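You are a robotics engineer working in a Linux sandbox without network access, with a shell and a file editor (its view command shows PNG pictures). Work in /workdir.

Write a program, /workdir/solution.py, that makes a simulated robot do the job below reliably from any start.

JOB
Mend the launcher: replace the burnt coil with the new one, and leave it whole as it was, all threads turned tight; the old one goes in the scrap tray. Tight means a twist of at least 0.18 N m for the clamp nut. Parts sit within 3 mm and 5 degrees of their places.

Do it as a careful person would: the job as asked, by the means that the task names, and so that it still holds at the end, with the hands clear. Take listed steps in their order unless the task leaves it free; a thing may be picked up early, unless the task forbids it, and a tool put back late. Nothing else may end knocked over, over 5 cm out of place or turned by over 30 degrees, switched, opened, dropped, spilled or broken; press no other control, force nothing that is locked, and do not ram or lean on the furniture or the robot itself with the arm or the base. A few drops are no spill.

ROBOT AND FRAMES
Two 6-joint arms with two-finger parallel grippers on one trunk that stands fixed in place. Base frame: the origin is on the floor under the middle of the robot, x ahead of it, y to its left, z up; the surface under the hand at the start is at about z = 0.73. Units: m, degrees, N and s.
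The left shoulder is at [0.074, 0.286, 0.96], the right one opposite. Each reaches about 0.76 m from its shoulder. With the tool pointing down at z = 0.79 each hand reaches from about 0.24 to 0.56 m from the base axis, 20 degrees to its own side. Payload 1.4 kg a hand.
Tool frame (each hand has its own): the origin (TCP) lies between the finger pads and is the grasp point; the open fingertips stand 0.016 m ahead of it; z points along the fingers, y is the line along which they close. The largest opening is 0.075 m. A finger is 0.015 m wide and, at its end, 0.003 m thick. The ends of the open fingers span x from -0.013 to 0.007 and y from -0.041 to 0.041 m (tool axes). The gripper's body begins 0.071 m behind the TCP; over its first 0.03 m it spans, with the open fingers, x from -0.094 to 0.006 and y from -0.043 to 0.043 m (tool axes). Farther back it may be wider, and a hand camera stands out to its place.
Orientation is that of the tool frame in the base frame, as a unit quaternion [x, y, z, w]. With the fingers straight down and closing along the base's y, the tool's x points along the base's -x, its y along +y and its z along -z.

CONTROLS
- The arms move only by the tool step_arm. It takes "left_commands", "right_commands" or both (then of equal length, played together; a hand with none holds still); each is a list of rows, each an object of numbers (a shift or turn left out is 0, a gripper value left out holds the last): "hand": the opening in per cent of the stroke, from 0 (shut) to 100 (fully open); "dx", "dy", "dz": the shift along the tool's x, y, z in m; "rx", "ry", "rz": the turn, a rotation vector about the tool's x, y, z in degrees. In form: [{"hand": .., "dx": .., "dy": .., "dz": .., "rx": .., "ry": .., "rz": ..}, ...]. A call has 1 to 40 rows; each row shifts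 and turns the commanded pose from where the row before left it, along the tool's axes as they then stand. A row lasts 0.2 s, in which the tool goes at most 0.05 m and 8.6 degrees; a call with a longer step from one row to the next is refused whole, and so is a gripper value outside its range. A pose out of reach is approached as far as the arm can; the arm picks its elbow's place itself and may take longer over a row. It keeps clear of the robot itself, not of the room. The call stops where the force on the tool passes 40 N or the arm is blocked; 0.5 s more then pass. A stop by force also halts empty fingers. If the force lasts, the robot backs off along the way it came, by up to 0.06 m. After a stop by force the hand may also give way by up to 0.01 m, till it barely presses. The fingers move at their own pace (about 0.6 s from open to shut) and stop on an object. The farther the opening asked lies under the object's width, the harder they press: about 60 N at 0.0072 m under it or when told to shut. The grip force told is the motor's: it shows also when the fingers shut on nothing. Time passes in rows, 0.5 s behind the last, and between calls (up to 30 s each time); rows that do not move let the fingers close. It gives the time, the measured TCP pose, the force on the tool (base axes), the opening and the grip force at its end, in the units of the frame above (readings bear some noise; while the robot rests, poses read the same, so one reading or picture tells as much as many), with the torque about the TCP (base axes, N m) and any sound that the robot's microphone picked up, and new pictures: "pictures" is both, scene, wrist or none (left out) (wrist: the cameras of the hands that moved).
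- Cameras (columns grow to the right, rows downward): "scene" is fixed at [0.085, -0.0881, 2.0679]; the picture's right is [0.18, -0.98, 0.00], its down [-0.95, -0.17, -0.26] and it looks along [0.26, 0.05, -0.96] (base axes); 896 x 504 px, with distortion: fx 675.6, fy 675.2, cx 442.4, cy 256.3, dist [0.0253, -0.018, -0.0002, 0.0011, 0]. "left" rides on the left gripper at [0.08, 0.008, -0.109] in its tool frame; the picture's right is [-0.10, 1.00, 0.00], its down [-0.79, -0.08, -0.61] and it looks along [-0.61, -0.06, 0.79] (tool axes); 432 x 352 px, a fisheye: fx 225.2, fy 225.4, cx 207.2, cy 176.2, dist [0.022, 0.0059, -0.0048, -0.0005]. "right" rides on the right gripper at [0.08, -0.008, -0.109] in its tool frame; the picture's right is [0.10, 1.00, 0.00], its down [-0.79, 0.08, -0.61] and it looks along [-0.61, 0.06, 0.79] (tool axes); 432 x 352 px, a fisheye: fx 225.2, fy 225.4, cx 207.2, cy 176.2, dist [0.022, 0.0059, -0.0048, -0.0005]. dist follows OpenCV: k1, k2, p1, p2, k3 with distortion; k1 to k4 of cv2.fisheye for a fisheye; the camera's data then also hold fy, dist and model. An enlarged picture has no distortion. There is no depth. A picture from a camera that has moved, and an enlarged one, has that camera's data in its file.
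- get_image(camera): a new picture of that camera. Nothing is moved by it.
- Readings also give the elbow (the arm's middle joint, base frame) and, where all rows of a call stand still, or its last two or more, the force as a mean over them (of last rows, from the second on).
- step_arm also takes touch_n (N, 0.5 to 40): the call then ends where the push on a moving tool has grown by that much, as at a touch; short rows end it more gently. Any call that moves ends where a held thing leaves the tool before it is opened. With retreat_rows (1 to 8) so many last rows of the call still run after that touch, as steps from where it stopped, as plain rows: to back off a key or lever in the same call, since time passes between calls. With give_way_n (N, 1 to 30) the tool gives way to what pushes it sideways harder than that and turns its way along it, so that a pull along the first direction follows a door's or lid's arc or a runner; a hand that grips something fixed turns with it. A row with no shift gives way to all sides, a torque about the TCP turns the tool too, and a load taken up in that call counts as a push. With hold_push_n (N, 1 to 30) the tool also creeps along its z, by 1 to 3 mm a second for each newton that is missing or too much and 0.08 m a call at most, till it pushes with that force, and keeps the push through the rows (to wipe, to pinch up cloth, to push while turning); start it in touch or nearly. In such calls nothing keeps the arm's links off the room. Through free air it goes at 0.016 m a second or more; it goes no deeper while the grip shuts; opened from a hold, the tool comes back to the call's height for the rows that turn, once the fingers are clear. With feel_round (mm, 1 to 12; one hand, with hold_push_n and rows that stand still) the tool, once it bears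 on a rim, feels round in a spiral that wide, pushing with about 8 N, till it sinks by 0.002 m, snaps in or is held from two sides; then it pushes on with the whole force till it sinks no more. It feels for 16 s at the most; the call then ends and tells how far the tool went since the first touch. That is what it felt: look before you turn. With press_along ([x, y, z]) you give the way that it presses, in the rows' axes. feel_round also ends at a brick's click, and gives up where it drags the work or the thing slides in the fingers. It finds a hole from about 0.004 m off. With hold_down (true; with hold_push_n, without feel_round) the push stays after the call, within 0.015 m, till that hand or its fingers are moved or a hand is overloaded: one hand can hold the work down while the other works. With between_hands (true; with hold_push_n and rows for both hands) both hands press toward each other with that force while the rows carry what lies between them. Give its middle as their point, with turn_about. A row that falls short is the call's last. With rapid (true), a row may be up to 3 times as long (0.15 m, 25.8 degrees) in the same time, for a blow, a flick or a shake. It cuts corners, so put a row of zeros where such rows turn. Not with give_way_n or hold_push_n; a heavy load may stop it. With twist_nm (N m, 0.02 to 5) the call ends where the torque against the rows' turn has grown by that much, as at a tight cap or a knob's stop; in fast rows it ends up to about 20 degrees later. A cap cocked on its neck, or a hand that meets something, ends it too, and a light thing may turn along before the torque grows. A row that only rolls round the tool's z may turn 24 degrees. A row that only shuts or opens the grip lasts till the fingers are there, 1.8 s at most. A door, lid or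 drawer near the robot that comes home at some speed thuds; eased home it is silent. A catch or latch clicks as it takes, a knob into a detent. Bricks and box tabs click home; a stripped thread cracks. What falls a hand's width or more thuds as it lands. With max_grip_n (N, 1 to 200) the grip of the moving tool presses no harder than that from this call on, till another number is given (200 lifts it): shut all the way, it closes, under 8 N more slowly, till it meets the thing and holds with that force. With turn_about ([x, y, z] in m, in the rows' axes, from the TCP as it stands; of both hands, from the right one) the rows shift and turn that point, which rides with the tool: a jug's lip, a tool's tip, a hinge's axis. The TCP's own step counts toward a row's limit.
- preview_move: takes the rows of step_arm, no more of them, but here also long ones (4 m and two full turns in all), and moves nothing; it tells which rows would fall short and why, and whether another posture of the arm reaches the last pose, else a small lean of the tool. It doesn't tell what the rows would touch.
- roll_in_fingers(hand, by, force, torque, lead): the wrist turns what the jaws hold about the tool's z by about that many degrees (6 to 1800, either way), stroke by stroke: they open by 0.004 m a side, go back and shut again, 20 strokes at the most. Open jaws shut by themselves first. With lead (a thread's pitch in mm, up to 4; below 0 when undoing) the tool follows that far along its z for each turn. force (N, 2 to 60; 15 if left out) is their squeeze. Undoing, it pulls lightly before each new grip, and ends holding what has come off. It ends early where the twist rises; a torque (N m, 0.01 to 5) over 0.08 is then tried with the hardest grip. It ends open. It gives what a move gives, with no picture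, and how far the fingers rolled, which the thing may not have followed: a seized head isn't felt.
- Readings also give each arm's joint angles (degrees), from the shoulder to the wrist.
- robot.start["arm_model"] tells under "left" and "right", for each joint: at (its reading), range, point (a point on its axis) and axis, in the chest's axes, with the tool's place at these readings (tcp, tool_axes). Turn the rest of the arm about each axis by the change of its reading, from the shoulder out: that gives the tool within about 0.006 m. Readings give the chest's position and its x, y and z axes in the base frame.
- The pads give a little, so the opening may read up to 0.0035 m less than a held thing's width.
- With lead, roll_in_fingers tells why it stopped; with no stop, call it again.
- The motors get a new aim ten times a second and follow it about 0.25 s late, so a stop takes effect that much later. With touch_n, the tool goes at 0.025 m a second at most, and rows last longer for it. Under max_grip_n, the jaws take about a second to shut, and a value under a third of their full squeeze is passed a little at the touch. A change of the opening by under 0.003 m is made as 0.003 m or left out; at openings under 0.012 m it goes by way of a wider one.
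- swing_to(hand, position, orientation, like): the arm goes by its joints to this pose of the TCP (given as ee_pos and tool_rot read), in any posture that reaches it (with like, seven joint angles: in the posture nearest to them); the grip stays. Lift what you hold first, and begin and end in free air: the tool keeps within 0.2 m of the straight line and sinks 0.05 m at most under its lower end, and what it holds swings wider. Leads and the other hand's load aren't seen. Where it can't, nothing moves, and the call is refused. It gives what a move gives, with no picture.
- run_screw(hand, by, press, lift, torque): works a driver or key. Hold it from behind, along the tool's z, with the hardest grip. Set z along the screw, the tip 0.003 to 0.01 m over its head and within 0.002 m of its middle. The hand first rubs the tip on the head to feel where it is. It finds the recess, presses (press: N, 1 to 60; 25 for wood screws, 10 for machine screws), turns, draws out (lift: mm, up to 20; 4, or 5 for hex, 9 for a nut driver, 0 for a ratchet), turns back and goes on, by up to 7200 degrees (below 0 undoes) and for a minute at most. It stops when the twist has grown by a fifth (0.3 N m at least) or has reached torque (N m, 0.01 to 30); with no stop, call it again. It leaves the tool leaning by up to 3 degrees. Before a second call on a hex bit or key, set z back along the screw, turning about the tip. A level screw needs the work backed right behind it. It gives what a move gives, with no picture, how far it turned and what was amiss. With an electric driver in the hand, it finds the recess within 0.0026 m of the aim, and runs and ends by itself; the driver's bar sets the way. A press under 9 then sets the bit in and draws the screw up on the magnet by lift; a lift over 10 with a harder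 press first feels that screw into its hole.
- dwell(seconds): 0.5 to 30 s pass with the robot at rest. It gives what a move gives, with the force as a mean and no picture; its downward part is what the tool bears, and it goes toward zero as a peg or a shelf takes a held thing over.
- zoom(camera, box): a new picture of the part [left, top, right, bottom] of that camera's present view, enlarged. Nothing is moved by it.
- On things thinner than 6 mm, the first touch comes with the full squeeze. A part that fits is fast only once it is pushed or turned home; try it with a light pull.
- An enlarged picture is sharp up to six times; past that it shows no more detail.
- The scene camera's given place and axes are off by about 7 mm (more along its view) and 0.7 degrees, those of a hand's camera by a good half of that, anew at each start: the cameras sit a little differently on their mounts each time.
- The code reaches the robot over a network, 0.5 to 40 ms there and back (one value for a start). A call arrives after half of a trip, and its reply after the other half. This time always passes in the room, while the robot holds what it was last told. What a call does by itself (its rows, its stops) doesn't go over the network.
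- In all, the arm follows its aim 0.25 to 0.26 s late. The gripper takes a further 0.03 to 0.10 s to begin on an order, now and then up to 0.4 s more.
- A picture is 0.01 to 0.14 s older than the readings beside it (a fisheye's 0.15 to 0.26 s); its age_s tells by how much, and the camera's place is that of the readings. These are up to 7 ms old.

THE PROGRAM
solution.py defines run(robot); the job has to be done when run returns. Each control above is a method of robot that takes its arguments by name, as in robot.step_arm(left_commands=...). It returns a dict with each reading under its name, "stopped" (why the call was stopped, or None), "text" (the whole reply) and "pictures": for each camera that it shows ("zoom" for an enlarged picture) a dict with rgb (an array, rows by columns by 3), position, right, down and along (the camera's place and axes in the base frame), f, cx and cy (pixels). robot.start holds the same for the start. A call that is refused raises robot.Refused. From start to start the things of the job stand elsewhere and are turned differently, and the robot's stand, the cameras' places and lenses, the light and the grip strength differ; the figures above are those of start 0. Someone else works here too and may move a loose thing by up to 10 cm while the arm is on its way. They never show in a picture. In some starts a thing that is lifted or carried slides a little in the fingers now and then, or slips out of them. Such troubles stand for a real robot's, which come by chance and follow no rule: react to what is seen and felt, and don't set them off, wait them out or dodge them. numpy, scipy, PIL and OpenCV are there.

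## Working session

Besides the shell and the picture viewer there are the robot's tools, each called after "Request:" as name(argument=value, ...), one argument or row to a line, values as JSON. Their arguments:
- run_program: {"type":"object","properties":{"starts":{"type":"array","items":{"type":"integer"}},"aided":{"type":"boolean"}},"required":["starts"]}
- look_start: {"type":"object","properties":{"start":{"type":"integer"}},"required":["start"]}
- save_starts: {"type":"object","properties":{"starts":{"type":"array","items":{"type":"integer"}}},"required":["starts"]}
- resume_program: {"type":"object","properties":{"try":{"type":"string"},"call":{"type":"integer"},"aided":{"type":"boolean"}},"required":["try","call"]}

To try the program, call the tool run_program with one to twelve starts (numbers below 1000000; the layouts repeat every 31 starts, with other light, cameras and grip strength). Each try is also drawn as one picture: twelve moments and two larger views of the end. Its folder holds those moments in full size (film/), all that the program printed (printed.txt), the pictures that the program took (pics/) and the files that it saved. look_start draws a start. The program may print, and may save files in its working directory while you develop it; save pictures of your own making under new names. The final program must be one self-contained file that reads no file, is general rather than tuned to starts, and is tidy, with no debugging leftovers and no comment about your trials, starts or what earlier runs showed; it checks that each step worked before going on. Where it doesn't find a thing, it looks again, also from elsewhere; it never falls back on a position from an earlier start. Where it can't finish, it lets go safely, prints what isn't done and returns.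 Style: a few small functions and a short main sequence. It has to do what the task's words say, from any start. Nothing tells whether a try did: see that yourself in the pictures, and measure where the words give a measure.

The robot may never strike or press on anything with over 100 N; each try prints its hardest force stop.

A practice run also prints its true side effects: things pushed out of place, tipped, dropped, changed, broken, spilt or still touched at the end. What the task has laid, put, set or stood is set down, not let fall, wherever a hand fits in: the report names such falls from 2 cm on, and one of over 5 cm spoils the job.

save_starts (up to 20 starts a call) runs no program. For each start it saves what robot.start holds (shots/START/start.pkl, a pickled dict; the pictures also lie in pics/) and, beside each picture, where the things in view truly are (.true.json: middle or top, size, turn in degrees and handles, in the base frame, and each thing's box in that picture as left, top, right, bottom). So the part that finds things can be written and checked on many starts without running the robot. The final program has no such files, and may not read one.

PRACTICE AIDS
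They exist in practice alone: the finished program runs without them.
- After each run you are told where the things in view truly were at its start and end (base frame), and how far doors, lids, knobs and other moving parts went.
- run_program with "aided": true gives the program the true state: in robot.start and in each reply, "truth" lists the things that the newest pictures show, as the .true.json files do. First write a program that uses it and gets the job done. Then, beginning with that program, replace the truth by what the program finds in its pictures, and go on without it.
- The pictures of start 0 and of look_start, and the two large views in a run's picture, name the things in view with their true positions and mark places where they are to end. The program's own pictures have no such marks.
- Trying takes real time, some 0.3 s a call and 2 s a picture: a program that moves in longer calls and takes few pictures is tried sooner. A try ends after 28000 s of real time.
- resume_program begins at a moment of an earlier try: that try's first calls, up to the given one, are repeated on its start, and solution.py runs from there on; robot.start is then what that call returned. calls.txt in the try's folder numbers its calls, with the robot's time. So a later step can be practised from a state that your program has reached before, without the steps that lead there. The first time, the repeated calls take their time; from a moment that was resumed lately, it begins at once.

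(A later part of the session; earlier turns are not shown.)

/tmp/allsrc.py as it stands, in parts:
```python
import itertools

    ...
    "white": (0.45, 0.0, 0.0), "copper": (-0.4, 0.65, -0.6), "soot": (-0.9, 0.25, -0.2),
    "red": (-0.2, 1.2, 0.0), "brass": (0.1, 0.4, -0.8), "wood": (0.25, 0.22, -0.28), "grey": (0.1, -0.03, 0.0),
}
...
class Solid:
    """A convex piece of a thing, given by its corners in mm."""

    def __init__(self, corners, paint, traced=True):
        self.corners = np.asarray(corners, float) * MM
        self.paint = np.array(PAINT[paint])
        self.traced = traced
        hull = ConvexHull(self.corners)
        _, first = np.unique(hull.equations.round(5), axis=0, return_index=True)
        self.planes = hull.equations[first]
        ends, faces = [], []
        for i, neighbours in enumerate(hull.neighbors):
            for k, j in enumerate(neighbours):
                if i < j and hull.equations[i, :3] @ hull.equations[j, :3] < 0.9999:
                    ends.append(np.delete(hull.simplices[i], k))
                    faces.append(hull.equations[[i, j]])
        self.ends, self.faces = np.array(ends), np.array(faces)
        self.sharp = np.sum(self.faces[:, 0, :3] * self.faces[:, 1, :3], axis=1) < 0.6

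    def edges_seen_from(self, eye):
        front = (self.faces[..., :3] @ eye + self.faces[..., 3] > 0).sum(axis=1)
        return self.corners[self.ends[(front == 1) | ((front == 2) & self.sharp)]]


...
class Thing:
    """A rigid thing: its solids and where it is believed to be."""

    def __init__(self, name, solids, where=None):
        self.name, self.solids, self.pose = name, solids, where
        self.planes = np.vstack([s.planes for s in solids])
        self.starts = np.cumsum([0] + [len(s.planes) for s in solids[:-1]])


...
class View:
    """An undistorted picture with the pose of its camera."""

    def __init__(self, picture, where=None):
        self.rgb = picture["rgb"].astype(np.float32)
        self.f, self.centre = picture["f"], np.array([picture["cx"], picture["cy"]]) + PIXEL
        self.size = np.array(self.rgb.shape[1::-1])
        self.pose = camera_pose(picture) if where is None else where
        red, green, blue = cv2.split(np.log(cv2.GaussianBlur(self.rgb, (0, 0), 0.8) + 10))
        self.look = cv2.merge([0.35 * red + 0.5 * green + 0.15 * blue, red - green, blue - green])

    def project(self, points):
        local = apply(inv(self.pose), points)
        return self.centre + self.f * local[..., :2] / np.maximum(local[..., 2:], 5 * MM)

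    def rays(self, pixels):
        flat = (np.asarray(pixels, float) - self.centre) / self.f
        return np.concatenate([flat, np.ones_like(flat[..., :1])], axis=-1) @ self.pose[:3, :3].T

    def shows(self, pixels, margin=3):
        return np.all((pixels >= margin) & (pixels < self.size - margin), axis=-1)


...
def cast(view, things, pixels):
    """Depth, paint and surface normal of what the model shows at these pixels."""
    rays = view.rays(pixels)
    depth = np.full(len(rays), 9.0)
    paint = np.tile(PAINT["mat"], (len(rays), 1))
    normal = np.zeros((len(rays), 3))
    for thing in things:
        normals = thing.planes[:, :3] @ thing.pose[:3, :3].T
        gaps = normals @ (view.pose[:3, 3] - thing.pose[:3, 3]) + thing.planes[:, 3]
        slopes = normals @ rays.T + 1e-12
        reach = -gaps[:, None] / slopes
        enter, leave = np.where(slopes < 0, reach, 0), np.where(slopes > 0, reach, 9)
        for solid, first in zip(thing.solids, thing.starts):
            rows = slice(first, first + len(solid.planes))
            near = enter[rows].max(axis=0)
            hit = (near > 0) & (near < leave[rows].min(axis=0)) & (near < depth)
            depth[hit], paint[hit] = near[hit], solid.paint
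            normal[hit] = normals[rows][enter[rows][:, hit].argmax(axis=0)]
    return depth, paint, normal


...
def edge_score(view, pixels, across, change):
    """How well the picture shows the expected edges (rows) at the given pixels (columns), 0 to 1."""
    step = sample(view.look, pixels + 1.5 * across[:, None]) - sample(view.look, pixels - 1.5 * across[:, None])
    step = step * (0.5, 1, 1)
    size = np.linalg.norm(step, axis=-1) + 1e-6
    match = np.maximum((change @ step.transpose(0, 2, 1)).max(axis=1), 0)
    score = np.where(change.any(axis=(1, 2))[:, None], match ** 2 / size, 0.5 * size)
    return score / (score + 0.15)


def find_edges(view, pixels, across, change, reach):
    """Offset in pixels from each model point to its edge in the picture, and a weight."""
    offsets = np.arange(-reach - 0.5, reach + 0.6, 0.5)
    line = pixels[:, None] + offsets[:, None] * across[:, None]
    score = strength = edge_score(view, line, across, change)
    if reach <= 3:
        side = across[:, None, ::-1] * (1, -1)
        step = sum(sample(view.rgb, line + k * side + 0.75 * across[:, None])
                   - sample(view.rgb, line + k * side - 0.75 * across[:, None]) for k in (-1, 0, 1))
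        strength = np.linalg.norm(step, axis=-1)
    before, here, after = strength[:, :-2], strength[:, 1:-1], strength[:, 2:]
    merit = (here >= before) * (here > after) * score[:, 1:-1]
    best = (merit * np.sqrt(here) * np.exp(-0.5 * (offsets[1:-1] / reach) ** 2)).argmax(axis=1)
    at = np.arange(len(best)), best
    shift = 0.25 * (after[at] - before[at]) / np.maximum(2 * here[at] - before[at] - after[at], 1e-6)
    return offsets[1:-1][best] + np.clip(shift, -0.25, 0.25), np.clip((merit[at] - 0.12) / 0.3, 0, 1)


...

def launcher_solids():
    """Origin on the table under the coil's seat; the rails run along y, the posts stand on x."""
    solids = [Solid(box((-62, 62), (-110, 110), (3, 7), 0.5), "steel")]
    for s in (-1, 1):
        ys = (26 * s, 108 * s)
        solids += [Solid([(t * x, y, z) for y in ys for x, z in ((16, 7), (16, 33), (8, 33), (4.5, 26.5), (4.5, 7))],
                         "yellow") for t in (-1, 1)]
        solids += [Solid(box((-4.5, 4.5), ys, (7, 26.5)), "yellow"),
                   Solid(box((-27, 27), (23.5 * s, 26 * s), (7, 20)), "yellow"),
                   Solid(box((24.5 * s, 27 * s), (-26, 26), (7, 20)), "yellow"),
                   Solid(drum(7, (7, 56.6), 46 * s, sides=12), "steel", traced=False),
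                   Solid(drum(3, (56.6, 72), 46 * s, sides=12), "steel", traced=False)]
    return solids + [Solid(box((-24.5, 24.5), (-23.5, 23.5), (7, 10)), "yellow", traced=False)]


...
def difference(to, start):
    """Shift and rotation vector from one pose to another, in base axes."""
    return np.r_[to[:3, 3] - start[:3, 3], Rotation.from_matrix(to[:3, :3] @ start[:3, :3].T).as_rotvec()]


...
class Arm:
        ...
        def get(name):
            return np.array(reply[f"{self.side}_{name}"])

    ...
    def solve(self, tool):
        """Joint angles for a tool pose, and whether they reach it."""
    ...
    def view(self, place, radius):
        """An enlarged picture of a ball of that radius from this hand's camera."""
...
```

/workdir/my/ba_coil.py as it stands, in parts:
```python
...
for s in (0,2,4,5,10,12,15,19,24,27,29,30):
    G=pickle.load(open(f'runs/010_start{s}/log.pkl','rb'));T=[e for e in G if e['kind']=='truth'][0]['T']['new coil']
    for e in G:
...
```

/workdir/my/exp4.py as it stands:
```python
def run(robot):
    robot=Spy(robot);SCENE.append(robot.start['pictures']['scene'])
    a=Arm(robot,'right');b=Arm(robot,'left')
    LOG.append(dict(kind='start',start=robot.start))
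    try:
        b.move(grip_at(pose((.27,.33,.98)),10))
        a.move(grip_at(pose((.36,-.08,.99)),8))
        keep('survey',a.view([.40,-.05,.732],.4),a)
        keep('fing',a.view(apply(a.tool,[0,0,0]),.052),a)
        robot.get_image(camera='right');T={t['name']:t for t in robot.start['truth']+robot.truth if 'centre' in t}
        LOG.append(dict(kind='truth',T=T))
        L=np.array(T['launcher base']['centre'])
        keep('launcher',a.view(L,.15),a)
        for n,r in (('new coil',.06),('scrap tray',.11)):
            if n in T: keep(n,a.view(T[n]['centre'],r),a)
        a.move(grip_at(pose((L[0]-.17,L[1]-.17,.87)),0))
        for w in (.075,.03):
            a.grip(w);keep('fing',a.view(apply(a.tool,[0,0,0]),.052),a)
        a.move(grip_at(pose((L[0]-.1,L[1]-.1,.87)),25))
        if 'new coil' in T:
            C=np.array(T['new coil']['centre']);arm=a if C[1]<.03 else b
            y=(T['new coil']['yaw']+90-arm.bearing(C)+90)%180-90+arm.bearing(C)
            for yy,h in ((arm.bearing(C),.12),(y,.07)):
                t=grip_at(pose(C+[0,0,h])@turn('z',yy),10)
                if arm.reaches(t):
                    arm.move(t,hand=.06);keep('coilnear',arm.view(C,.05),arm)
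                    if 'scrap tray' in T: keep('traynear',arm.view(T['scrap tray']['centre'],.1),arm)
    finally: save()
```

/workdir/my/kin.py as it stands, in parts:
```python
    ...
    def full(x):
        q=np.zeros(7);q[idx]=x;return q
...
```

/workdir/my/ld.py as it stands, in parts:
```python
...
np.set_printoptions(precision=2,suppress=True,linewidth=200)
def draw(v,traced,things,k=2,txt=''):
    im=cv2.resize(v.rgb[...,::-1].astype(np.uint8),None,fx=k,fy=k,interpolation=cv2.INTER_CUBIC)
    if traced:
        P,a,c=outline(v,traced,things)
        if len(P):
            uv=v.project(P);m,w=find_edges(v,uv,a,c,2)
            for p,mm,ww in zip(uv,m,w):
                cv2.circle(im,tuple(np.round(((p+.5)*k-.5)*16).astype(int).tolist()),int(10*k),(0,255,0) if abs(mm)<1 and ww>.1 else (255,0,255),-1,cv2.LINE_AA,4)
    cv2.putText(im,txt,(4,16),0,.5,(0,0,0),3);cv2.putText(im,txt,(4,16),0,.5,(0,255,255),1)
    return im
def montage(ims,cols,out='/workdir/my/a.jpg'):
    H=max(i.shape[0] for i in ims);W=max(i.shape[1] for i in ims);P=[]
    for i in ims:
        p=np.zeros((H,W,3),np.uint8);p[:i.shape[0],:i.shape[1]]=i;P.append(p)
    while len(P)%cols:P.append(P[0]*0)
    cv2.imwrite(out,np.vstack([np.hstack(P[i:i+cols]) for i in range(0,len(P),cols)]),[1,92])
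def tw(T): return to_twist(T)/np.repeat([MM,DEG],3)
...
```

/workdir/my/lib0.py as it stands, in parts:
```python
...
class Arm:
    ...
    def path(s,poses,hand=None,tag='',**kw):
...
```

View /workdir/my/a.jpg

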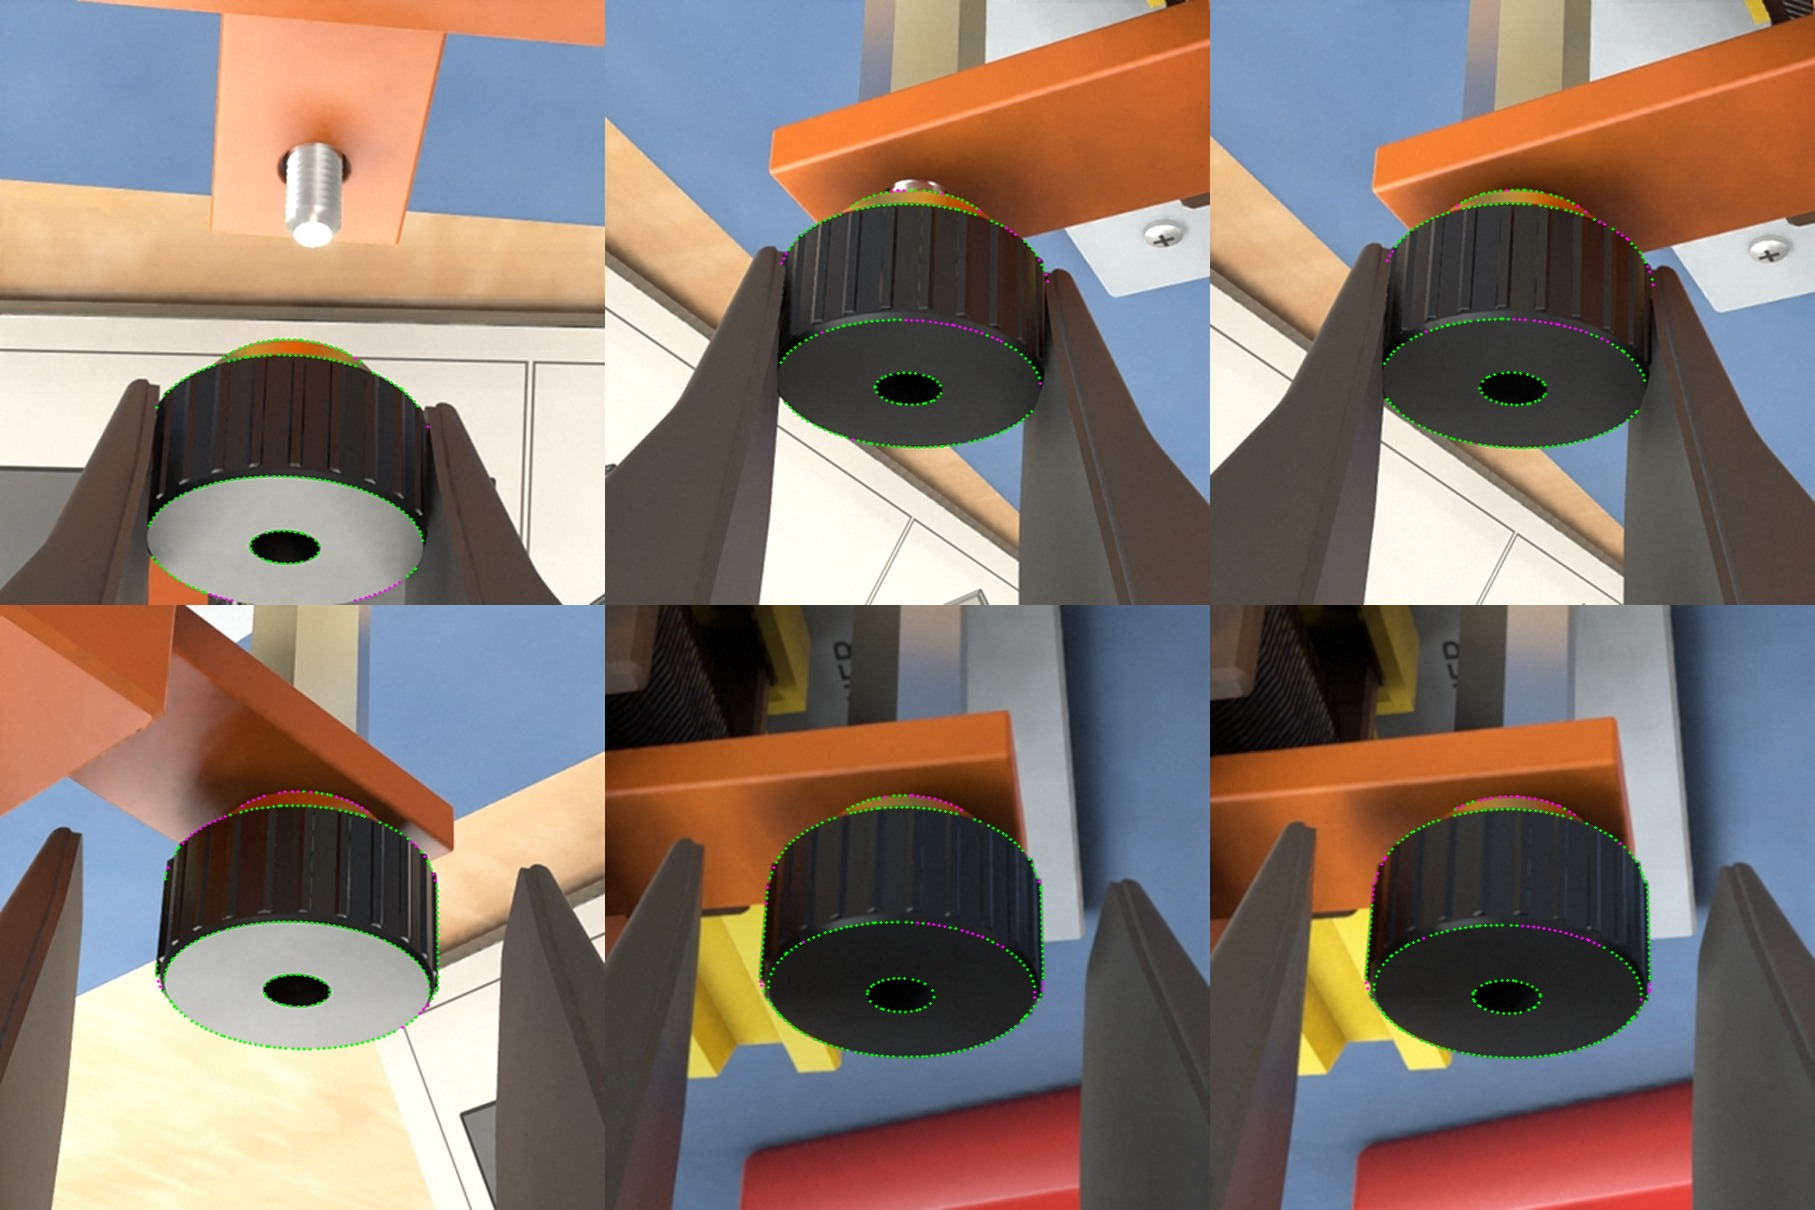

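```bash
cd /workdir && mkdir -p old && cp -r src old/src_v0 && cat > src/a_vision.py <<'E'
"""Mend the ball launcher: swap its burnt coil for the new one and clamp it tight again.

Things are found by fitting their shapes to the hand cameras' pictures. The launcher also serves as
the landmark from which each arm learns the error of its own readings.
"""
import copy
import itertools
from collections import namedtuple

import cv2
import numpy as np
from scipy.linalg import block_diag
from scipy.spatial import ConvexHull
from scipy.spatial.transform import Rotation

MM = 0.001
DEG = np.pi / 180
UP = np.array([0.0, 0.0, 1.0])
TABLE = 0.732


class Setback(Exception):
    """A step did not work out and is worth another try."""


class Stuck(Exception):
    """The job cannot be finished."""


# ---------------------------------------------------------------- poses (4 x 4 matrices)

def pose(place=(0, 0, 0), axes=None):
    out = np.eye(4)
    out[:3, 3] = place
    if axes is not None:
        out[:3, :3] = axes
    return out


def turn(axis, degrees):
    return pose(axes=Rotation.from_euler(axis, degrees, degrees=True).as_matrix())


def rise(height):
    return pose((0, 0, height))


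def inv(frame):
    return pose(-frame[:3, :3].T @ frame[:3, 3], frame[:3, :3].T)


def apply(frame, points):
    return np.asarray(points) @ frame[:3, :3].T + frame[:3, 3]


def unit(vectors):
    return vectors / (np.linalg.norm(vectors, axis=-1, keepdims=True) + 1e-12)


def to_twist(frame):
    return np.r_[frame[:3, 3], Rotation.from_matrix(frame[:3, :3]).as_rotvec()]


def from_twist(twist):
    return pose(twist[:3], Rotation.from_rotvec(twist[3:]).as_matrix())


def difference(to, start):
    """Shift and rotation vector from one pose to another, in base axes."""
    return np.r_[to[:3, 3] - start[:3, 3], Rotation.from_matrix(to[:3, :3] @ start[:3, :3].T).as_rotvec()]


def displaced(start, change):
    return pose(start[:3, 3] + change[:3], Rotation.from_rotvec(change[3:]).as_matrix() @ start[:3, :3])


def apart(a, b):
    """Distance, and angle in degrees, between two poses."""
    return np.linalg.norm(difference(a, b).reshape(2, 3), axis=1) / (1, DEG)


def heading(frame):
    """Turn about the vertical, in degrees, of a frame whose y is about level."""
    return np.degrees(np.arctan2(-frame[0, 1], frame[1, 1]))


def wrap(degrees):
    return (degrees + 180) % 360 - 180


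def on_table(place, degrees=0.0):
    return pose((place[0], place[1], TABLE)) @ turn("z", degrees)


# ---------------------------------------------------------------- shapes

# Typical look of each surface: log brightness against the mat, log red/green, log blue/green.
PAINT = {
    "mat": (0.0, -0.30, 0.29), "steel": (0.15, 0.0, 0.02), "yellow": (0.15, 0.12, -0.95),
    "orange": (0.0, 0.65, -0.65), "black": (-0.9, 0.0, 0.05), "hole": (-2.0, 0.0, 0.05),
    "white": (0.45, 0.0, 0.0), "copper": (-0.4, 0.65, -0.6), "soot": (-0.9, 0.25, -0.2),
    "red": (-0.2, 1.2, 0.0), "brass": (0.1, 0.4, -0.8), "wood": (0.25, 0.22, -0.28), "grey": (0.1, -0.03, 0.0),
}
BACKDROPS = np.array([PAINT[name] for name in ("mat", "wood", "grey")])
FAR = 9.0


class Solid:
    """A convex piece of a thing, given by its corners in mm."""

    def __init__(self, corners, paint, traced=True):
        self.corners = np.asarray(corners, float) * MM
        self.paint = np.array(PAINT[paint])
        self.traced = traced
        hull = ConvexHull(self.corners)
        _, first = np.unique(hull.equations.round(5), axis=0, return_index=True)
        self.planes = hull.equations[first]
        ends, faces = [], []
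        for i, neighbours in enumerate(hull.neighbors):
            for k, j in enumerate(neighbours):
                if i < j and hull.equations[i, :3] @ hull.equations[j, :3] < 0.9999:
                    ends.append(np.delete(hull.simplices[i], k))
                    faces.append(hull.equations[[i, j]])
        self.ends, self.faces = np.array(ends), np.array(faces)
        self.sharp = np.sum(self.faces[:, 0, :3] * self.faces[:, 1, :3], axis=1) < 0.6

    def edges_seen_from(self, eye):
        front = (self.faces[..., :3] @ eye + self.faces[..., 3] > 0).sum(axis=1)
        return self.corners[self.ends[(front == 1) | ((front == 2) & self.sharp)]]


def box(xs, ys, zs, bevel=0.0):
    corners = np.array(list(itertools.product(xs, ys, zs)), float)
    if not bevel:
        return corners
    inward = np.sign(corners.mean(axis=0) - corners) * bevel
    return np.vstack([corners + inward * (1 - axis) for axis in np.eye(3)])


def drum(radius, zs, x=0.0, sides=24):
    angles = np.arange(sides) * 2 * np.pi / sides
    return np.array([(x + radius * np.cos(a), radius * np.sin(a), z) for z in zs for a in angles])


class Thing:
    """A rigid thing: its solids and where it is believed to be.

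    `likes` are the turns that leave it looking the same, `rests` the ways it can lie on a table
    (the proper one first) and `holds` the ways to grip it (the best one first).
    """

    def __init__(self, name, solids, paint=None, likes=(), rests=(np.eye(4),), holds=()):
        self.name, self.solids, self.paint, self.likes, self.holds = name, solids, paint, likes, holds
        self.planes = np.vstack([s.planes for s in solids])
        self.starts = np.cumsum([0] + [len(s.planes) for s in solids[:-1]])
        edges = np.vstack([s.corners[s.ends] for s in solids])
        points = np.vstack([np.linspace(a, b, int(np.linalg.norm(b - a) / (6 * MM)) + 2) for a, b in edges])
        self.points = points[np.unique((points / (2 * MM)).round(), axis=0, return_index=True)[1]]
        self.middle = (edges.min(axis=(0, 1)) + edges.max(axis=(0, 1))) / 2
        self.radius = np.linalg.norm(self.points - self.middle, axis=1).max()
        self.rests = [rise(max(-apply(rest, edges)[..., 2].min(), 0)) @ rest for rest in rests]
        self.pose, self.place = None, None

    def at(self, where):
        ghost = copy.copy(self)
        ghost.pose = where
        return ghost

    @property
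    def centre(self):
        return apply(self.pose, self.middle)

    def gap(self, points):
        """Least distance of these points from the thing; below zero where one is inside it."""
        local = apply(inv(self.pose), points)
        local = local[np.linalg.norm(local - self.middle, axis=1) < self.radius + 30 * MM]
        heights = local @ self.planes[:, :3].T + self.planes[:, 3]
        return np.maximum.reduceat(heights, self.starts, axis=1).min(initial=30 * MM)


# ---------------------------------------------------------------- fitting shapes to pictures

class View:
    """An undistorted picture with the pose of its camera."""

    def __init__(self, rgb, focal, centre, where):
        self.rgb, self.f, self.centre, self.pose = rgb.astype(np.float32), focal, np.array(centre), where
        self.size = np.array(rgb.shape[1::-1])
        red, green, blue = cv2.split(np.log(cv2.GaussianBlur(self.rgb, (0, 0), 0.8) + 10))
        self.look = cv2.merge([0.35 * red + 0.5 * green + 0.15 * blue, red - green, blue - green])

    def shrunk(self, times):
        rgb = cv2.resize(self.rgb, None, fx=1 / times, fy=1 / times, interpolation=cv2.INTER_AREA)
        return View(rgb, self.f / times, (self.centre + 0.5) / times - 0.5, self.pose)

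    def project(self, points):
        local = apply(inv(self.pose), points)
        return self.centre + self.f * local[..., :2] / np.maximum(local[..., 2:], 5 * MM)

    def rays(self, pixels):
        flat = (np.asarray(pixels, float) - self.centre) / self.f
        return np.concatenate([flat, np.ones_like(flat[..., :1])], axis=-1) @ self.pose[:3, :3].T

    def shows(self, pixels, margin=3):
        return np.all((pixels >= margin) & (pixels < self.size - margin), axis=-1)


def sample(image, pixels):
    grid = pixels.reshape(len(pixels), -1, 2).astype(np.float32)
    values = cv2.remap(image, grid, None, cv2.INTER_LINEAR, borderMode=cv2.BORDER_REPLICATE)
    return values.reshape(pixels.shape[:-1] + (-1,))


def cast(view, things, pixels):
    """Depth, paint and surface normal of what the model shows at these pixels."""
    rays = view.rays(pixels)
    depth, paint, normal = np.full(len(rays), FAR), np.zeros((len(rays), 3)), np.zeros((len(rays), 3))
    for thing in things:
        normals = thing.planes[:, :3] @ thing.pose[:3, :3].T
        gaps = normals @ (view.pose[:3, 3] - thing.pose[:3, 3]) + thing.planes[:, 3]
        slopes = normals @ rays.T + 1e-12
        reach = -gaps[:, None] / slopes
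        enter, leave = np.where(slopes < 0, reach, 0), np.where(slopes > 0, reach, FAR)
        for solid, first in zip(thing.solids, thing.starts):
            rows = slice(first, first + len(solid.planes))
            near = enter[rows].max(axis=0)
            hit = (near > 0) & (near < leave[rows].min(axis=0)) & (near < depth)
            depth[hit], paint[hit] = near[hit], solid.paint
            normal[hit] = normals[rows][enter[rows][:, hit].argmax(axis=0)]
    return depth, paint, normal


def edge_points(view, thing):
    """Evenly spread points on the thing's edges that face the camera, and their normals in the picture."""
    eye, spacing = view.pose[:3, 3], view.size[0] / 108
    edges = apply(thing.pose, np.vstack([s.edges_seen_from(apply(inv(thing.pose), eye))
                                         for s in thing.solids if s.traced]))
    ends = np.clip(view.project(edges), -view.size, 2 * view.size)
    run = np.r_[0, np.cumsum(np.linalg.norm(ends[:, 1] - ends[:, 0], axis=1))]
    along = np.interp(np.arange(spacing / 2, run[-1], spacing), run, np.arange(len(run)))
    start, stop = edges[along.astype(int)].transpose(1, 0, 2)
    points = start + (stop - start) * (along % 1)[:, None]
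    across = unit(view.project(points + unit(stop - start) * 0.1 * MM) - view.project(points))[:, ::-1] * (1, -1)
    inside = view.shows(view.project(points)) & ((points - eye) @ view.pose[:3, 2] > 20 * MM)
    return points[inside], across[inside]


def outline(view, thing, others):
    """The edge points that should show, their normals, and the change of look across for each backdrop."""
    points, across = edge_points(view, thing)
    probes = view.project(points) + np.array([-3.0, -0.3, 0.3, 3.0])[:, None, None] * across
    depth, paint, normal = (a.reshape((4, len(points)) + a.shape[1:])
                            for a in cast(view, [thing] + others, probes.reshape(-1, 2)))
    sides = np.where(depth[1:3, :, None, None] < FAR, paint[1:3, :, None], BACKDROPS)
    change = unit((sides[1] - sides[0]) * (0.5, 1, 1)) * [[1], [0.85], [0.85]]
    visible = depth[1:3].min(axis=0) > apply(inv(view.pose), points)[:, 2] * (1 - 4 / view.f) - 1.5 * MM
    plain = np.all((paint[0] == paint[1]) & (paint[2] == paint[3]), axis=1)
    before, bend, after = np.sum(normal[:-1] * normal[1:], axis=2)
    crease = (bend < 0.7) & (np.minimum(before, after) > 0.9)
    keep = visible & plain & (change.any(axis=(1, 2)) | crease)
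    return points[keep], across[keep], change[keep]


def edge_score(view, pixels, across, change):
    """How well the picture shows the expected edges (rows) at the given pixels (columns), 0 to 1."""
    step = sample(view.look, pixels + 1.5 * across[:, None]) - sample(view.look, pixels - 1.5 * across[:, None])
    step = step * (0.5, 1, 1)
    size = np.linalg.norm(step, axis=-1) + 1e-6
    match = np.maximum((change @ step.transpose(0, 2, 1)).max(axis=1), 0)
    score = np.where(change.any(axis=(1, 2))[:, None], match ** 2 / size, 0.5 * size)
    return score / (score + 0.15)


def find_edges(view, pixels, across, change, reach):
    """Offset in pixels from each model point to its edge in the picture, and a weight."""
    offsets = np.arange(-reach - 0.5, reach + 0.6, 0.5)
    line = pixels[:, None] + offsets[:, None] * across[:, None]
    score = strength = edge_score(view, line, across, change)
    if reach <= 3:
        side = across[:, None, ::-1] * (1, -1)
        step = sum(sample(view.rgb, line + k * side + 0.75 * across[:, None])
                   - sample(view.rgb, line + k * side - 0.75 * across[:, None]) for k in (-1, 0, 1))
        strength = np.linalg.norm(step, axis=-1)
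    before, here, after = strength[:, :-2], strength[:, 1:-1], strength[:, 2:]
    merit = (here >= before) * (here > after) * score[:, 1:-1]
    best = (merit * np.sqrt(here) * np.exp(-0.5 * (offsets[1:-1] / reach) ** 2)).argmax(axis=1)
    at = np.arange(len(best)), best
    shift = 0.25 * (after[at] - before[at]) / np.maximum(2 * here[at] - before[at] - after[at], 1e-6)
    return offsets[1:-1][best] + np.clip(shift, -0.25, 0.25), np.clip((merit[at] - 0.12) / 0.3, 0, 1)


def edge_slopes(view, points, across, frame):
    """How far the edge points move along their normals, in pixels, per unit of twist in the frame."""
    local, pixels = apply(inv(frame), points), view.project(points)
    return np.stack([np.sum((view.project(apply(frame @ from_twist(d), local)) - pixels) * across, axis=1) / 1e-5
                     for d in np.eye(6) * 1e-5], axis=-1)


def slide(view, thing, others, reach):
    """Shift the thing across the line of sight, by up to `reach`, to where it scores best: (score, pose)."""
    points, across, change = outline(view, thing, others)
    if len(points) < 20:
        return 0.0, thing.pose
    scale = apply(inv(view.pose), thing.centre)[2] / view.f
    most = int(np.clip(reach / scale / 1.5, 1, 16))
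    steps = 1.5 * np.arange(-most, most + 1)
    shifts = np.stack(np.meshgrid(steps, steps), axis=-1).reshape(-1, 2)
    some = slice(None, None, len(points) // 100 + 1)
    score = edge_score(view, view.project(points)[some, None] + shifts, across[some], change[some]).mean(axis=0)
    score *= 1 - 0.05 * np.sum(shifts ** 2, axis=1) / steps[-1] ** 2
    return score.max(), pose(view.pose[:3, :2] @ shifts[score.argmax()] * scale) @ thing.pose


Fit = namedtuple("Fit", "pose share info")


def fit(view, thing, others, carried, spread, stages):
    """Move the thing, and those it carries, till its edges meet the picture's.

    `spread` is the expected error in mm and degrees, `stages` the search widths in pixels. Gives the
    pose, the share of the edges that were found, and the information matrix in the thing's frame.
    """
    prior = np.diag(1 / np.repeat(np.multiply(spread, (MM, DEG)), 3) ** 2)
    if len(thing.likes) > 8:
        prior[5, 5] = 1e12
    where, info, share = thing.pose, prior, 0.0
    for reaches in stages:
        riders = [t.at(where @ inv(thing.pose) @ t.pose) for t in carried]
        points, across, change = outline(view, thing.at(where), others + riders)
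        if len(points) < 20:
            return Fit(where, 0.0, prior)
        local = apply(inv(where), points)
        for reach in reaches:
            points, twist, step = apply(where, local), to_twist(inv(thing.pose) @ where), np.zeros(6)
            slope = edge_slopes(view, points, across, where)
            miss, weight = find_edges(view, view.project(points), across, change, reach)
            for scale in (reach, reach / 2, reach / 4, reach / 4):
                trust = weight / (1 + ((miss - slope @ step) / scale) ** 2) ** 2 / max(reach / 2, 1) ** 2
                info = prior + slope.T @ (slope * trust[:, None])
                step = np.linalg.solve(info, slope.T @ (trust * miss) - prior @ twist)
            where = where @ from_twist(step)
            share = np.sum((weight > 0.1) & (np.abs(miss - slope @ step) < 1.0)) / (len(points) + 10)
    return Fit(where, share, info)


def recognise(view, thing, guesses, others, reach, carried=()):
    """The best fit that starts from one of the guessed poses, which may be off by up to `reach`."""
    coarse = view.shrunk(3)
    starts = sorted((slide(coarse, thing.at(guess), others, reach) for guess in guesses), key=lambda s: -s[0])
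    best = Fit(guesses[0], 0.0, None)
    for _, where in starts[:4]:
        for picture, stages in ((coarse, [[6, 5, 4], [4, 3, 2]]), (view, [[6, 5, 4], [3, 2.5, 2], [2, 2]])):
            riders = [t.at(where @ t.place.offset) for t in carried]
            found = fit(picture, thing.at(where), others, riders, (10, 5), stages)
            where = found.pose
        best = max(best, found, key=lambda f: f.share)
        if best.share > 0.75:
            break
    return best
E
cat > src/b_models.py <<'E'


# ---------------------------------------------------------------- the things (sizes in mm)

Hold = namedtuple("Hold", "tool width")            # the tool's pose in the part's frame
Place = namedtuple("Place", "support offset depth")  # depth: how far the part is guided on its way in
HALF_TURN = [np.eye(4), turn("z", 180)]
LEANS = (25, 15, 33, 5, 40, -5)
STUD = 46 * MM
PITCH = 1 * MM
THREAD = 6.2 * MM


def grip_at(frame, lean):
    """Tool pose whose pads close along the frame's y on its origin, the wrist leaning back to -x."""
    return frame @ turn("y", 180 - lean) @ rise(-9 * MM)


def holds_at(frame, width, leans=LEANS):
    return [Hold(grip_at(frame, lean), width * MM) for lean in leans]


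def make_launcher():
    """Its origin is on the table under the coil's seat; the rails run along y, the posts stand on x."""
    solids = [Solid(box((-62, 62), (-110, 110), (3, 7), 0.5), "steel"),
              Solid(box((-24.5, 24.5), (-23.5, 23.5), (7, 10)), "yellow", traced=False)]
    rail = (16, 7), (16, 33), (8, 33), (4.5, 26.5), (4.5, 7)
    for s in (-1, 1):
        ys = (26 * s, 108 * s)
        solids += [Solid([(t * x, y, z) for y in ys for x, z in rail], "yellow") for t in (-1, 1)]
        solids += [Solid(box((-4.5, 4.5), ys, (7, 26.5)), "yellow"),
                   Solid(box((-27, 27), (23.5 * s, 26 * s), (7, 20)), "yellow"),
                   Solid(box((24.5 * s, 27 * s), (-26, 26), (7, 20)), "yellow"),
                   Solid(drum(7, (7, 56.6), 46 * s, sides=12), "steel", traced=False),
                   Solid(drum(3, (56.6, 72), 46 * s, sides=12), "steel", traced=False)]
    return Thing("launcher", solids, "yellow", HALF_TURN)


def make_bridge():
    solids = [Solid(box((-58, 58), (-11, 11), (-13, -7), 0.45), "orange"),
              Solid(box((-8, 8), (-23, 23), (-13, 13), 0.9), "orange")]
    return Thing("clamp bridge", solids, "orange", HALF_TURN, [np.eye(4)], holds_at(rise(3 * MM), 46))


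def make_nut():
    knob = np.vstack([drum(13.6, [-3.6]), drum(14, (-2.3, 7.9)), drum(13.17, [9])])
    solids = [Solid(knob, "black"), Solid(drum(8.5, (-9, -3.6)), "brass"),
              Solid(drum(3.35, (-9.02, 9.02), sides=16), "hole")]
    return Thing("clamp nut", solids, "black", [turn("z", a) for a in range(0, 360, 15)],
                 [turn("y", a) for a in (0, 90, 180)], holds_at(rise(2.8 * MM), 27))


def make_coil(name, flange, wire):
    """Its bore runs along y."""
    solids = [Solid(box((-23, 23), (18 * s, 22 * s), (-23, 23), 0.85), flange) for s in (-1, 1)]
    solids += [Solid(drum(20, (-18, 18))[:, [0, 2, 1]], wire), Solid(drum(12, (-22.1, 22.1))[:, [0, 2, 1]], "ring")]
    return Thing(name, solids, wire, [turn("y", a) @ half for a in range(0, 360, 90) for half in HALF_TURN],
                 [np.eye(4), turn("x", 90)], holds_at(rise(14 * MM), 44))


def make_tray():
    def ring(x, y, cut):
        quarter = np.array([(x, y - cut), (x - 0.3 * cut, y - 0.3 * cut), (x - cut, y)])
        half = np.vstack([quarter, quarter[::-1] * (-1, 1)])
        return np.vstack([half, -half])

    outer, inner = ring(60, 50, 7), ring(57, 47, 4)
    walls = [Solid([(*rim[k], z) for rim in (outer, inner) for k in (i - 1, i) for z in (1, 28)], "red")
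             for i in range(len(outer))]
    floor = Solid([(*corner, z) for corner in inner for z in (0, 4)], "red", traced=False)
    return Thing("scrap tray", walls + [floor], "red", HALF_TURN)


@functools.lru_cache(maxsize=None)
def make_hand(opening):
    """The gripper in the tool frame; a finger's sections are (z, least x, most x, inner y, outer y)."""
    sections = [(16, -5.9, 6.5, 0, 2.9), (-10.9, -29.2, 6.7, 0.75, 7.5), (-36, -51.3, 6.6, 2.45, 18),
                (-50, -85, 8, 0, 27), (-75, -90, 8, 0, 27)]
    fingers = [Solid([(x, s * (opening / 2 + y), z) for z, *span in pair for x in span[:2] for y in span[2:]],
                     "black", traced=i < 2) for s in (-1, 1) for i, pair in enumerate(zip(sections, sections[1:]))]
    return Thing("hand", fingers + [Solid(box((-94, 8), (-60, 60), (-130, -58)), "black", traced=False),
                                    Solid(box((60, 110), (-26, 26), (-140, -92)), "black", traced=False)])


def make_platform():
    """The robot's own table, on which its arms stand, in the base frame."""
    return Thing("platform", [Solid(box((-100, 165), (-450, 450), (800, 890)), "black")]).at(np.eye(4))
E
sed -i 's/^import itertools/import functools\nimport itertools/' src/a_vision.py
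python3 - <<'E'
s=open('/workdir/my/ld.py').read()
s=s.replace("def draw(v,traced,things,k=2,txt=''):","def V(e): c=e['c'];return View(c['rgb'],c['f'],(c['cx'],c['cy']),e['pose'])\ndef draw(v,traced,things,k=2,txt=''):")
s=s.replace("    if traced:\n        P,a,c=outline(v,traced,things)","    for t in traced:\n        P,a,c=outline(v,t,[o for o in things if o is not t])")
open('/workdir/my/ld.py','w').write(s)
E
cat > /tmp/t.py <<'E'
import sys;sys.path.insert(0,'/workdir/my')
from ld import *
import collections
Ln=make_launcher();C=make_coil('c','white','copper');Tr=make_tray();B=make_bridge();O=make_coil('o','soot','soot');N=[make_nut(),make_nut()]
B.place=Place(Ln,rise(.0696),0);O.place=Place(Ln,rise(.033),0)
for n,s in zip(N,(-1,1)): n.place=Place(Ln,pose((s*.046,0,.0716)),0)
ims=[];stat=collections.defaultdict(list)
for s in (0,2,4,5,10,12,15,19,24,27,29,30):
    G=pickle.load(open(f'runs/010_start{s}/log.pkl','rb'));T=[e for e in G if e['kind']=='truth'][0]['T'];o=[]
    for e in G:
        if e.get('tag') in('launcher','new coil','scrap tray'):
            th={'launcher':Ln,'new coil':C,'scrap tray':Tr}[e['tag']];t=T[e['tag'].replace('launcher','launcher base')];v=V(e)
            hand=make_hand(75).at(e['read']);t0=time.time()
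            f=recognise(v,th,[on_table(t['centre'],y)@th.rests[0] for y in range(-90,90,15)],[hand],.035,[B,O]+N if th is Ln else [])
            o.append(f"{f.share:.2f} {time.time()-t0:.1f}s {tw(inv(on_table(t['centre'],t['yaw']+(0 if th is Tr else 90))@th.rests[0])@f.pose).round()}")
            things=[th.at(f.pose),hand]+([p.at(f.pose@p.place.offset) for p in [B,O]+N] if th is Ln else [])
            if s in(0,5,19,24): ims.append(draw(v,things[:1],things,1,f'{s} {f.share:.2f}'))
            px=np.stack(np.meshgrid(np.arange(0,432,3),np.arange(0,432,3)),-1).reshape(-1,2)
            d,p,n=cast(v,things,px);lk=v.look[px[:,1],px[:,0]];dh=cast(v,[hand],px)[0]
            mat=np.median(lk[(lk[:,2]-lk[:,1]>.3)],0);stat['mat'].append(mat)
            for k,c in PAINT.items():
                m=(p==c).all(1)&(dh==FAR)
                if m.sum()>20: stat[k].append(np.median(lk[m],0)-mat+PAINT['mat'])
    print(s,*o)
for k,x in stat.items(): print(k,np.mean(x,0),np.std(x,0),np.min(x,0),np.max(x,0))
montage(ims,4)
E
sed -i 's/"grey": (0.1, -0.03, 0.0),/"grey": (0.1, -0.03, 0.0),\n    "ring": (-0.4, 0.2, -0.4),/' src/a_vision.py; python3 /tmp/t.py
```

```text
0 0.83 0.3s [-1.  8. -2.  1.  0.  0.] 0.82 0.2s [  6.  -6.   7.  -1.   1. 180.] 0.72 0.4s [ -11.   -4.    3.   -4.   -3. -179.]
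2 0.91 0.3s [11. 20. -3.  1. -2.  0.] 0.88 0.2s [   6.  -19.   -4.   -0.   -5. -179.] 0.89 0.2s [-18.  15.   3.   4.   0.   0.]
4 0.80 0.3s [-18. -22. -17.  -3.   5.  -1.] 0.89 0.2s [  6. -25. -20.  -6.   1.  -1.] 0.82 0.1s [ 24.   4. -11.  -8.  -2. 179.]
5 0.95 0.2s [-5.  9. -9.  2.  1.  1.] 0.88 0.2s [-6.  5. -5.  1.  2.  1.] 0.71 0.4s [-10.  -7.  -9.   3.   1. 180.]
10 0.86 0.3s [10. 21.  7.  2. -2.  2.] 0.81 0.2s [  -8.  -12.   10.   -4.   -2. -177.] 0.74 0.3s [-25.   3.  14.   2.   1.   3.]
12 0.82 0.3s [22. 23.  7.  1. -3.  4.] 0.86 0.2s [14. -3.  0. -2. -2.  4.] 0.67 0.4s [ -28.    5.    9.   -2.    3. -176.]
15 0.94 0.3s [ -8. -16.  -2.  -1.   2.  -4.] 0.86 0.1s [16.  5.  2. -5.  2. -4.] 0.77 0.2s [-5.  3.  2.  2. -1. -5.]
19 0.80 0.3s [  5. -13.   1.  -1.  -1.  -3.] 0.83 0.2s [  3. -26.  -4.  -2.   0.  -3.] 0.76 0.2s [-17.   8.  -4.  -0.   2. 178.]
24 0.83 0.3s [-0. 17.  2.  3. -0.  2.] 0.87 0.2s [   8.   -8.   10.    1.   -4. -178.] 0.74 0.4s [ 18.  -4.  12.  -2.   5. 180.]
27 0.95 0.3s [-0. 12.  1.  2. -1. -1.] 0.88 0.2s [-15.  -4.  11.   3.   1. 178.] 0.72 0.3s [ 11. -13.   9.  -2.   4. 179.]
29 0.90 0.3s [13. 18. 11.  2. -5. -3.] 0.84 0.2s [22. 18. 17.  2. -5. -4.] 0.85 0.2s [-18.  25.  -0.   5.   0.  -3.]
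30 0.78 0.3s [-5. -4. -2.  0.  1. -1.] 0.90 0.2s [  3.  -5.   1.   1.   2. 179.] 0.92 0.2s [-1. -4.  2. -2.  1. -0.]
mat [ 4.86 -0.2   0.22] [0.17 0.02 0.02] [ 4.41 -0.23  0.17] [ 5.17 -0.15  0.24]
steel [ 0.23 -0.12  0.09] [0.06 0.01 0.01] [ 0.11 -0.14  0.08] [ 0.35 -0.12  0.11]
yellow [ 0.03  0.05 -0.69] [0.1  0.01 0.09] [-0.17  0.03 -0.86] [ 0.16  0.07 -0.5 ]
orange [-0.23  0.44 -0.39] [0.15 0.05 0.12] [-0.54  0.33 -0.62] [ 0.02  0.52 -0.18]
black [-0.09 -0.11  0.09] [0.11 0.01 0.02] [-0.3  -0.14  0.07] [ 0.08 -0.1   0.12]
soot [-1.1   0.14 -0.1 ] [0.14 0.02 0.02] [-1.42  0.1  -0.14] [-0.9   0.19 -0.05]
white [ 0.36 -0.1   0.06] [0.2  0.01 0.01] [-0.03 -0.11  0.04] [ 0.62 -0.08  0.09]
copper [-0.39  0.41 -0.4 ] [0.14 0.06 0.09] [-0.69  0.26 -0.53] [-0.21  0.5  -0.21]
ring [-0.6  -0.08 -0.08] [0.13 0.03 0.1 ] [-0.85 -0.12 -0.28] [-0.37 -0.02  0.04]
red [-0.3   0.89  0.01] [0.11 0.1  0.02] [-0.44  0.7  -0.01] [-0.09  1.01  0.04]
```

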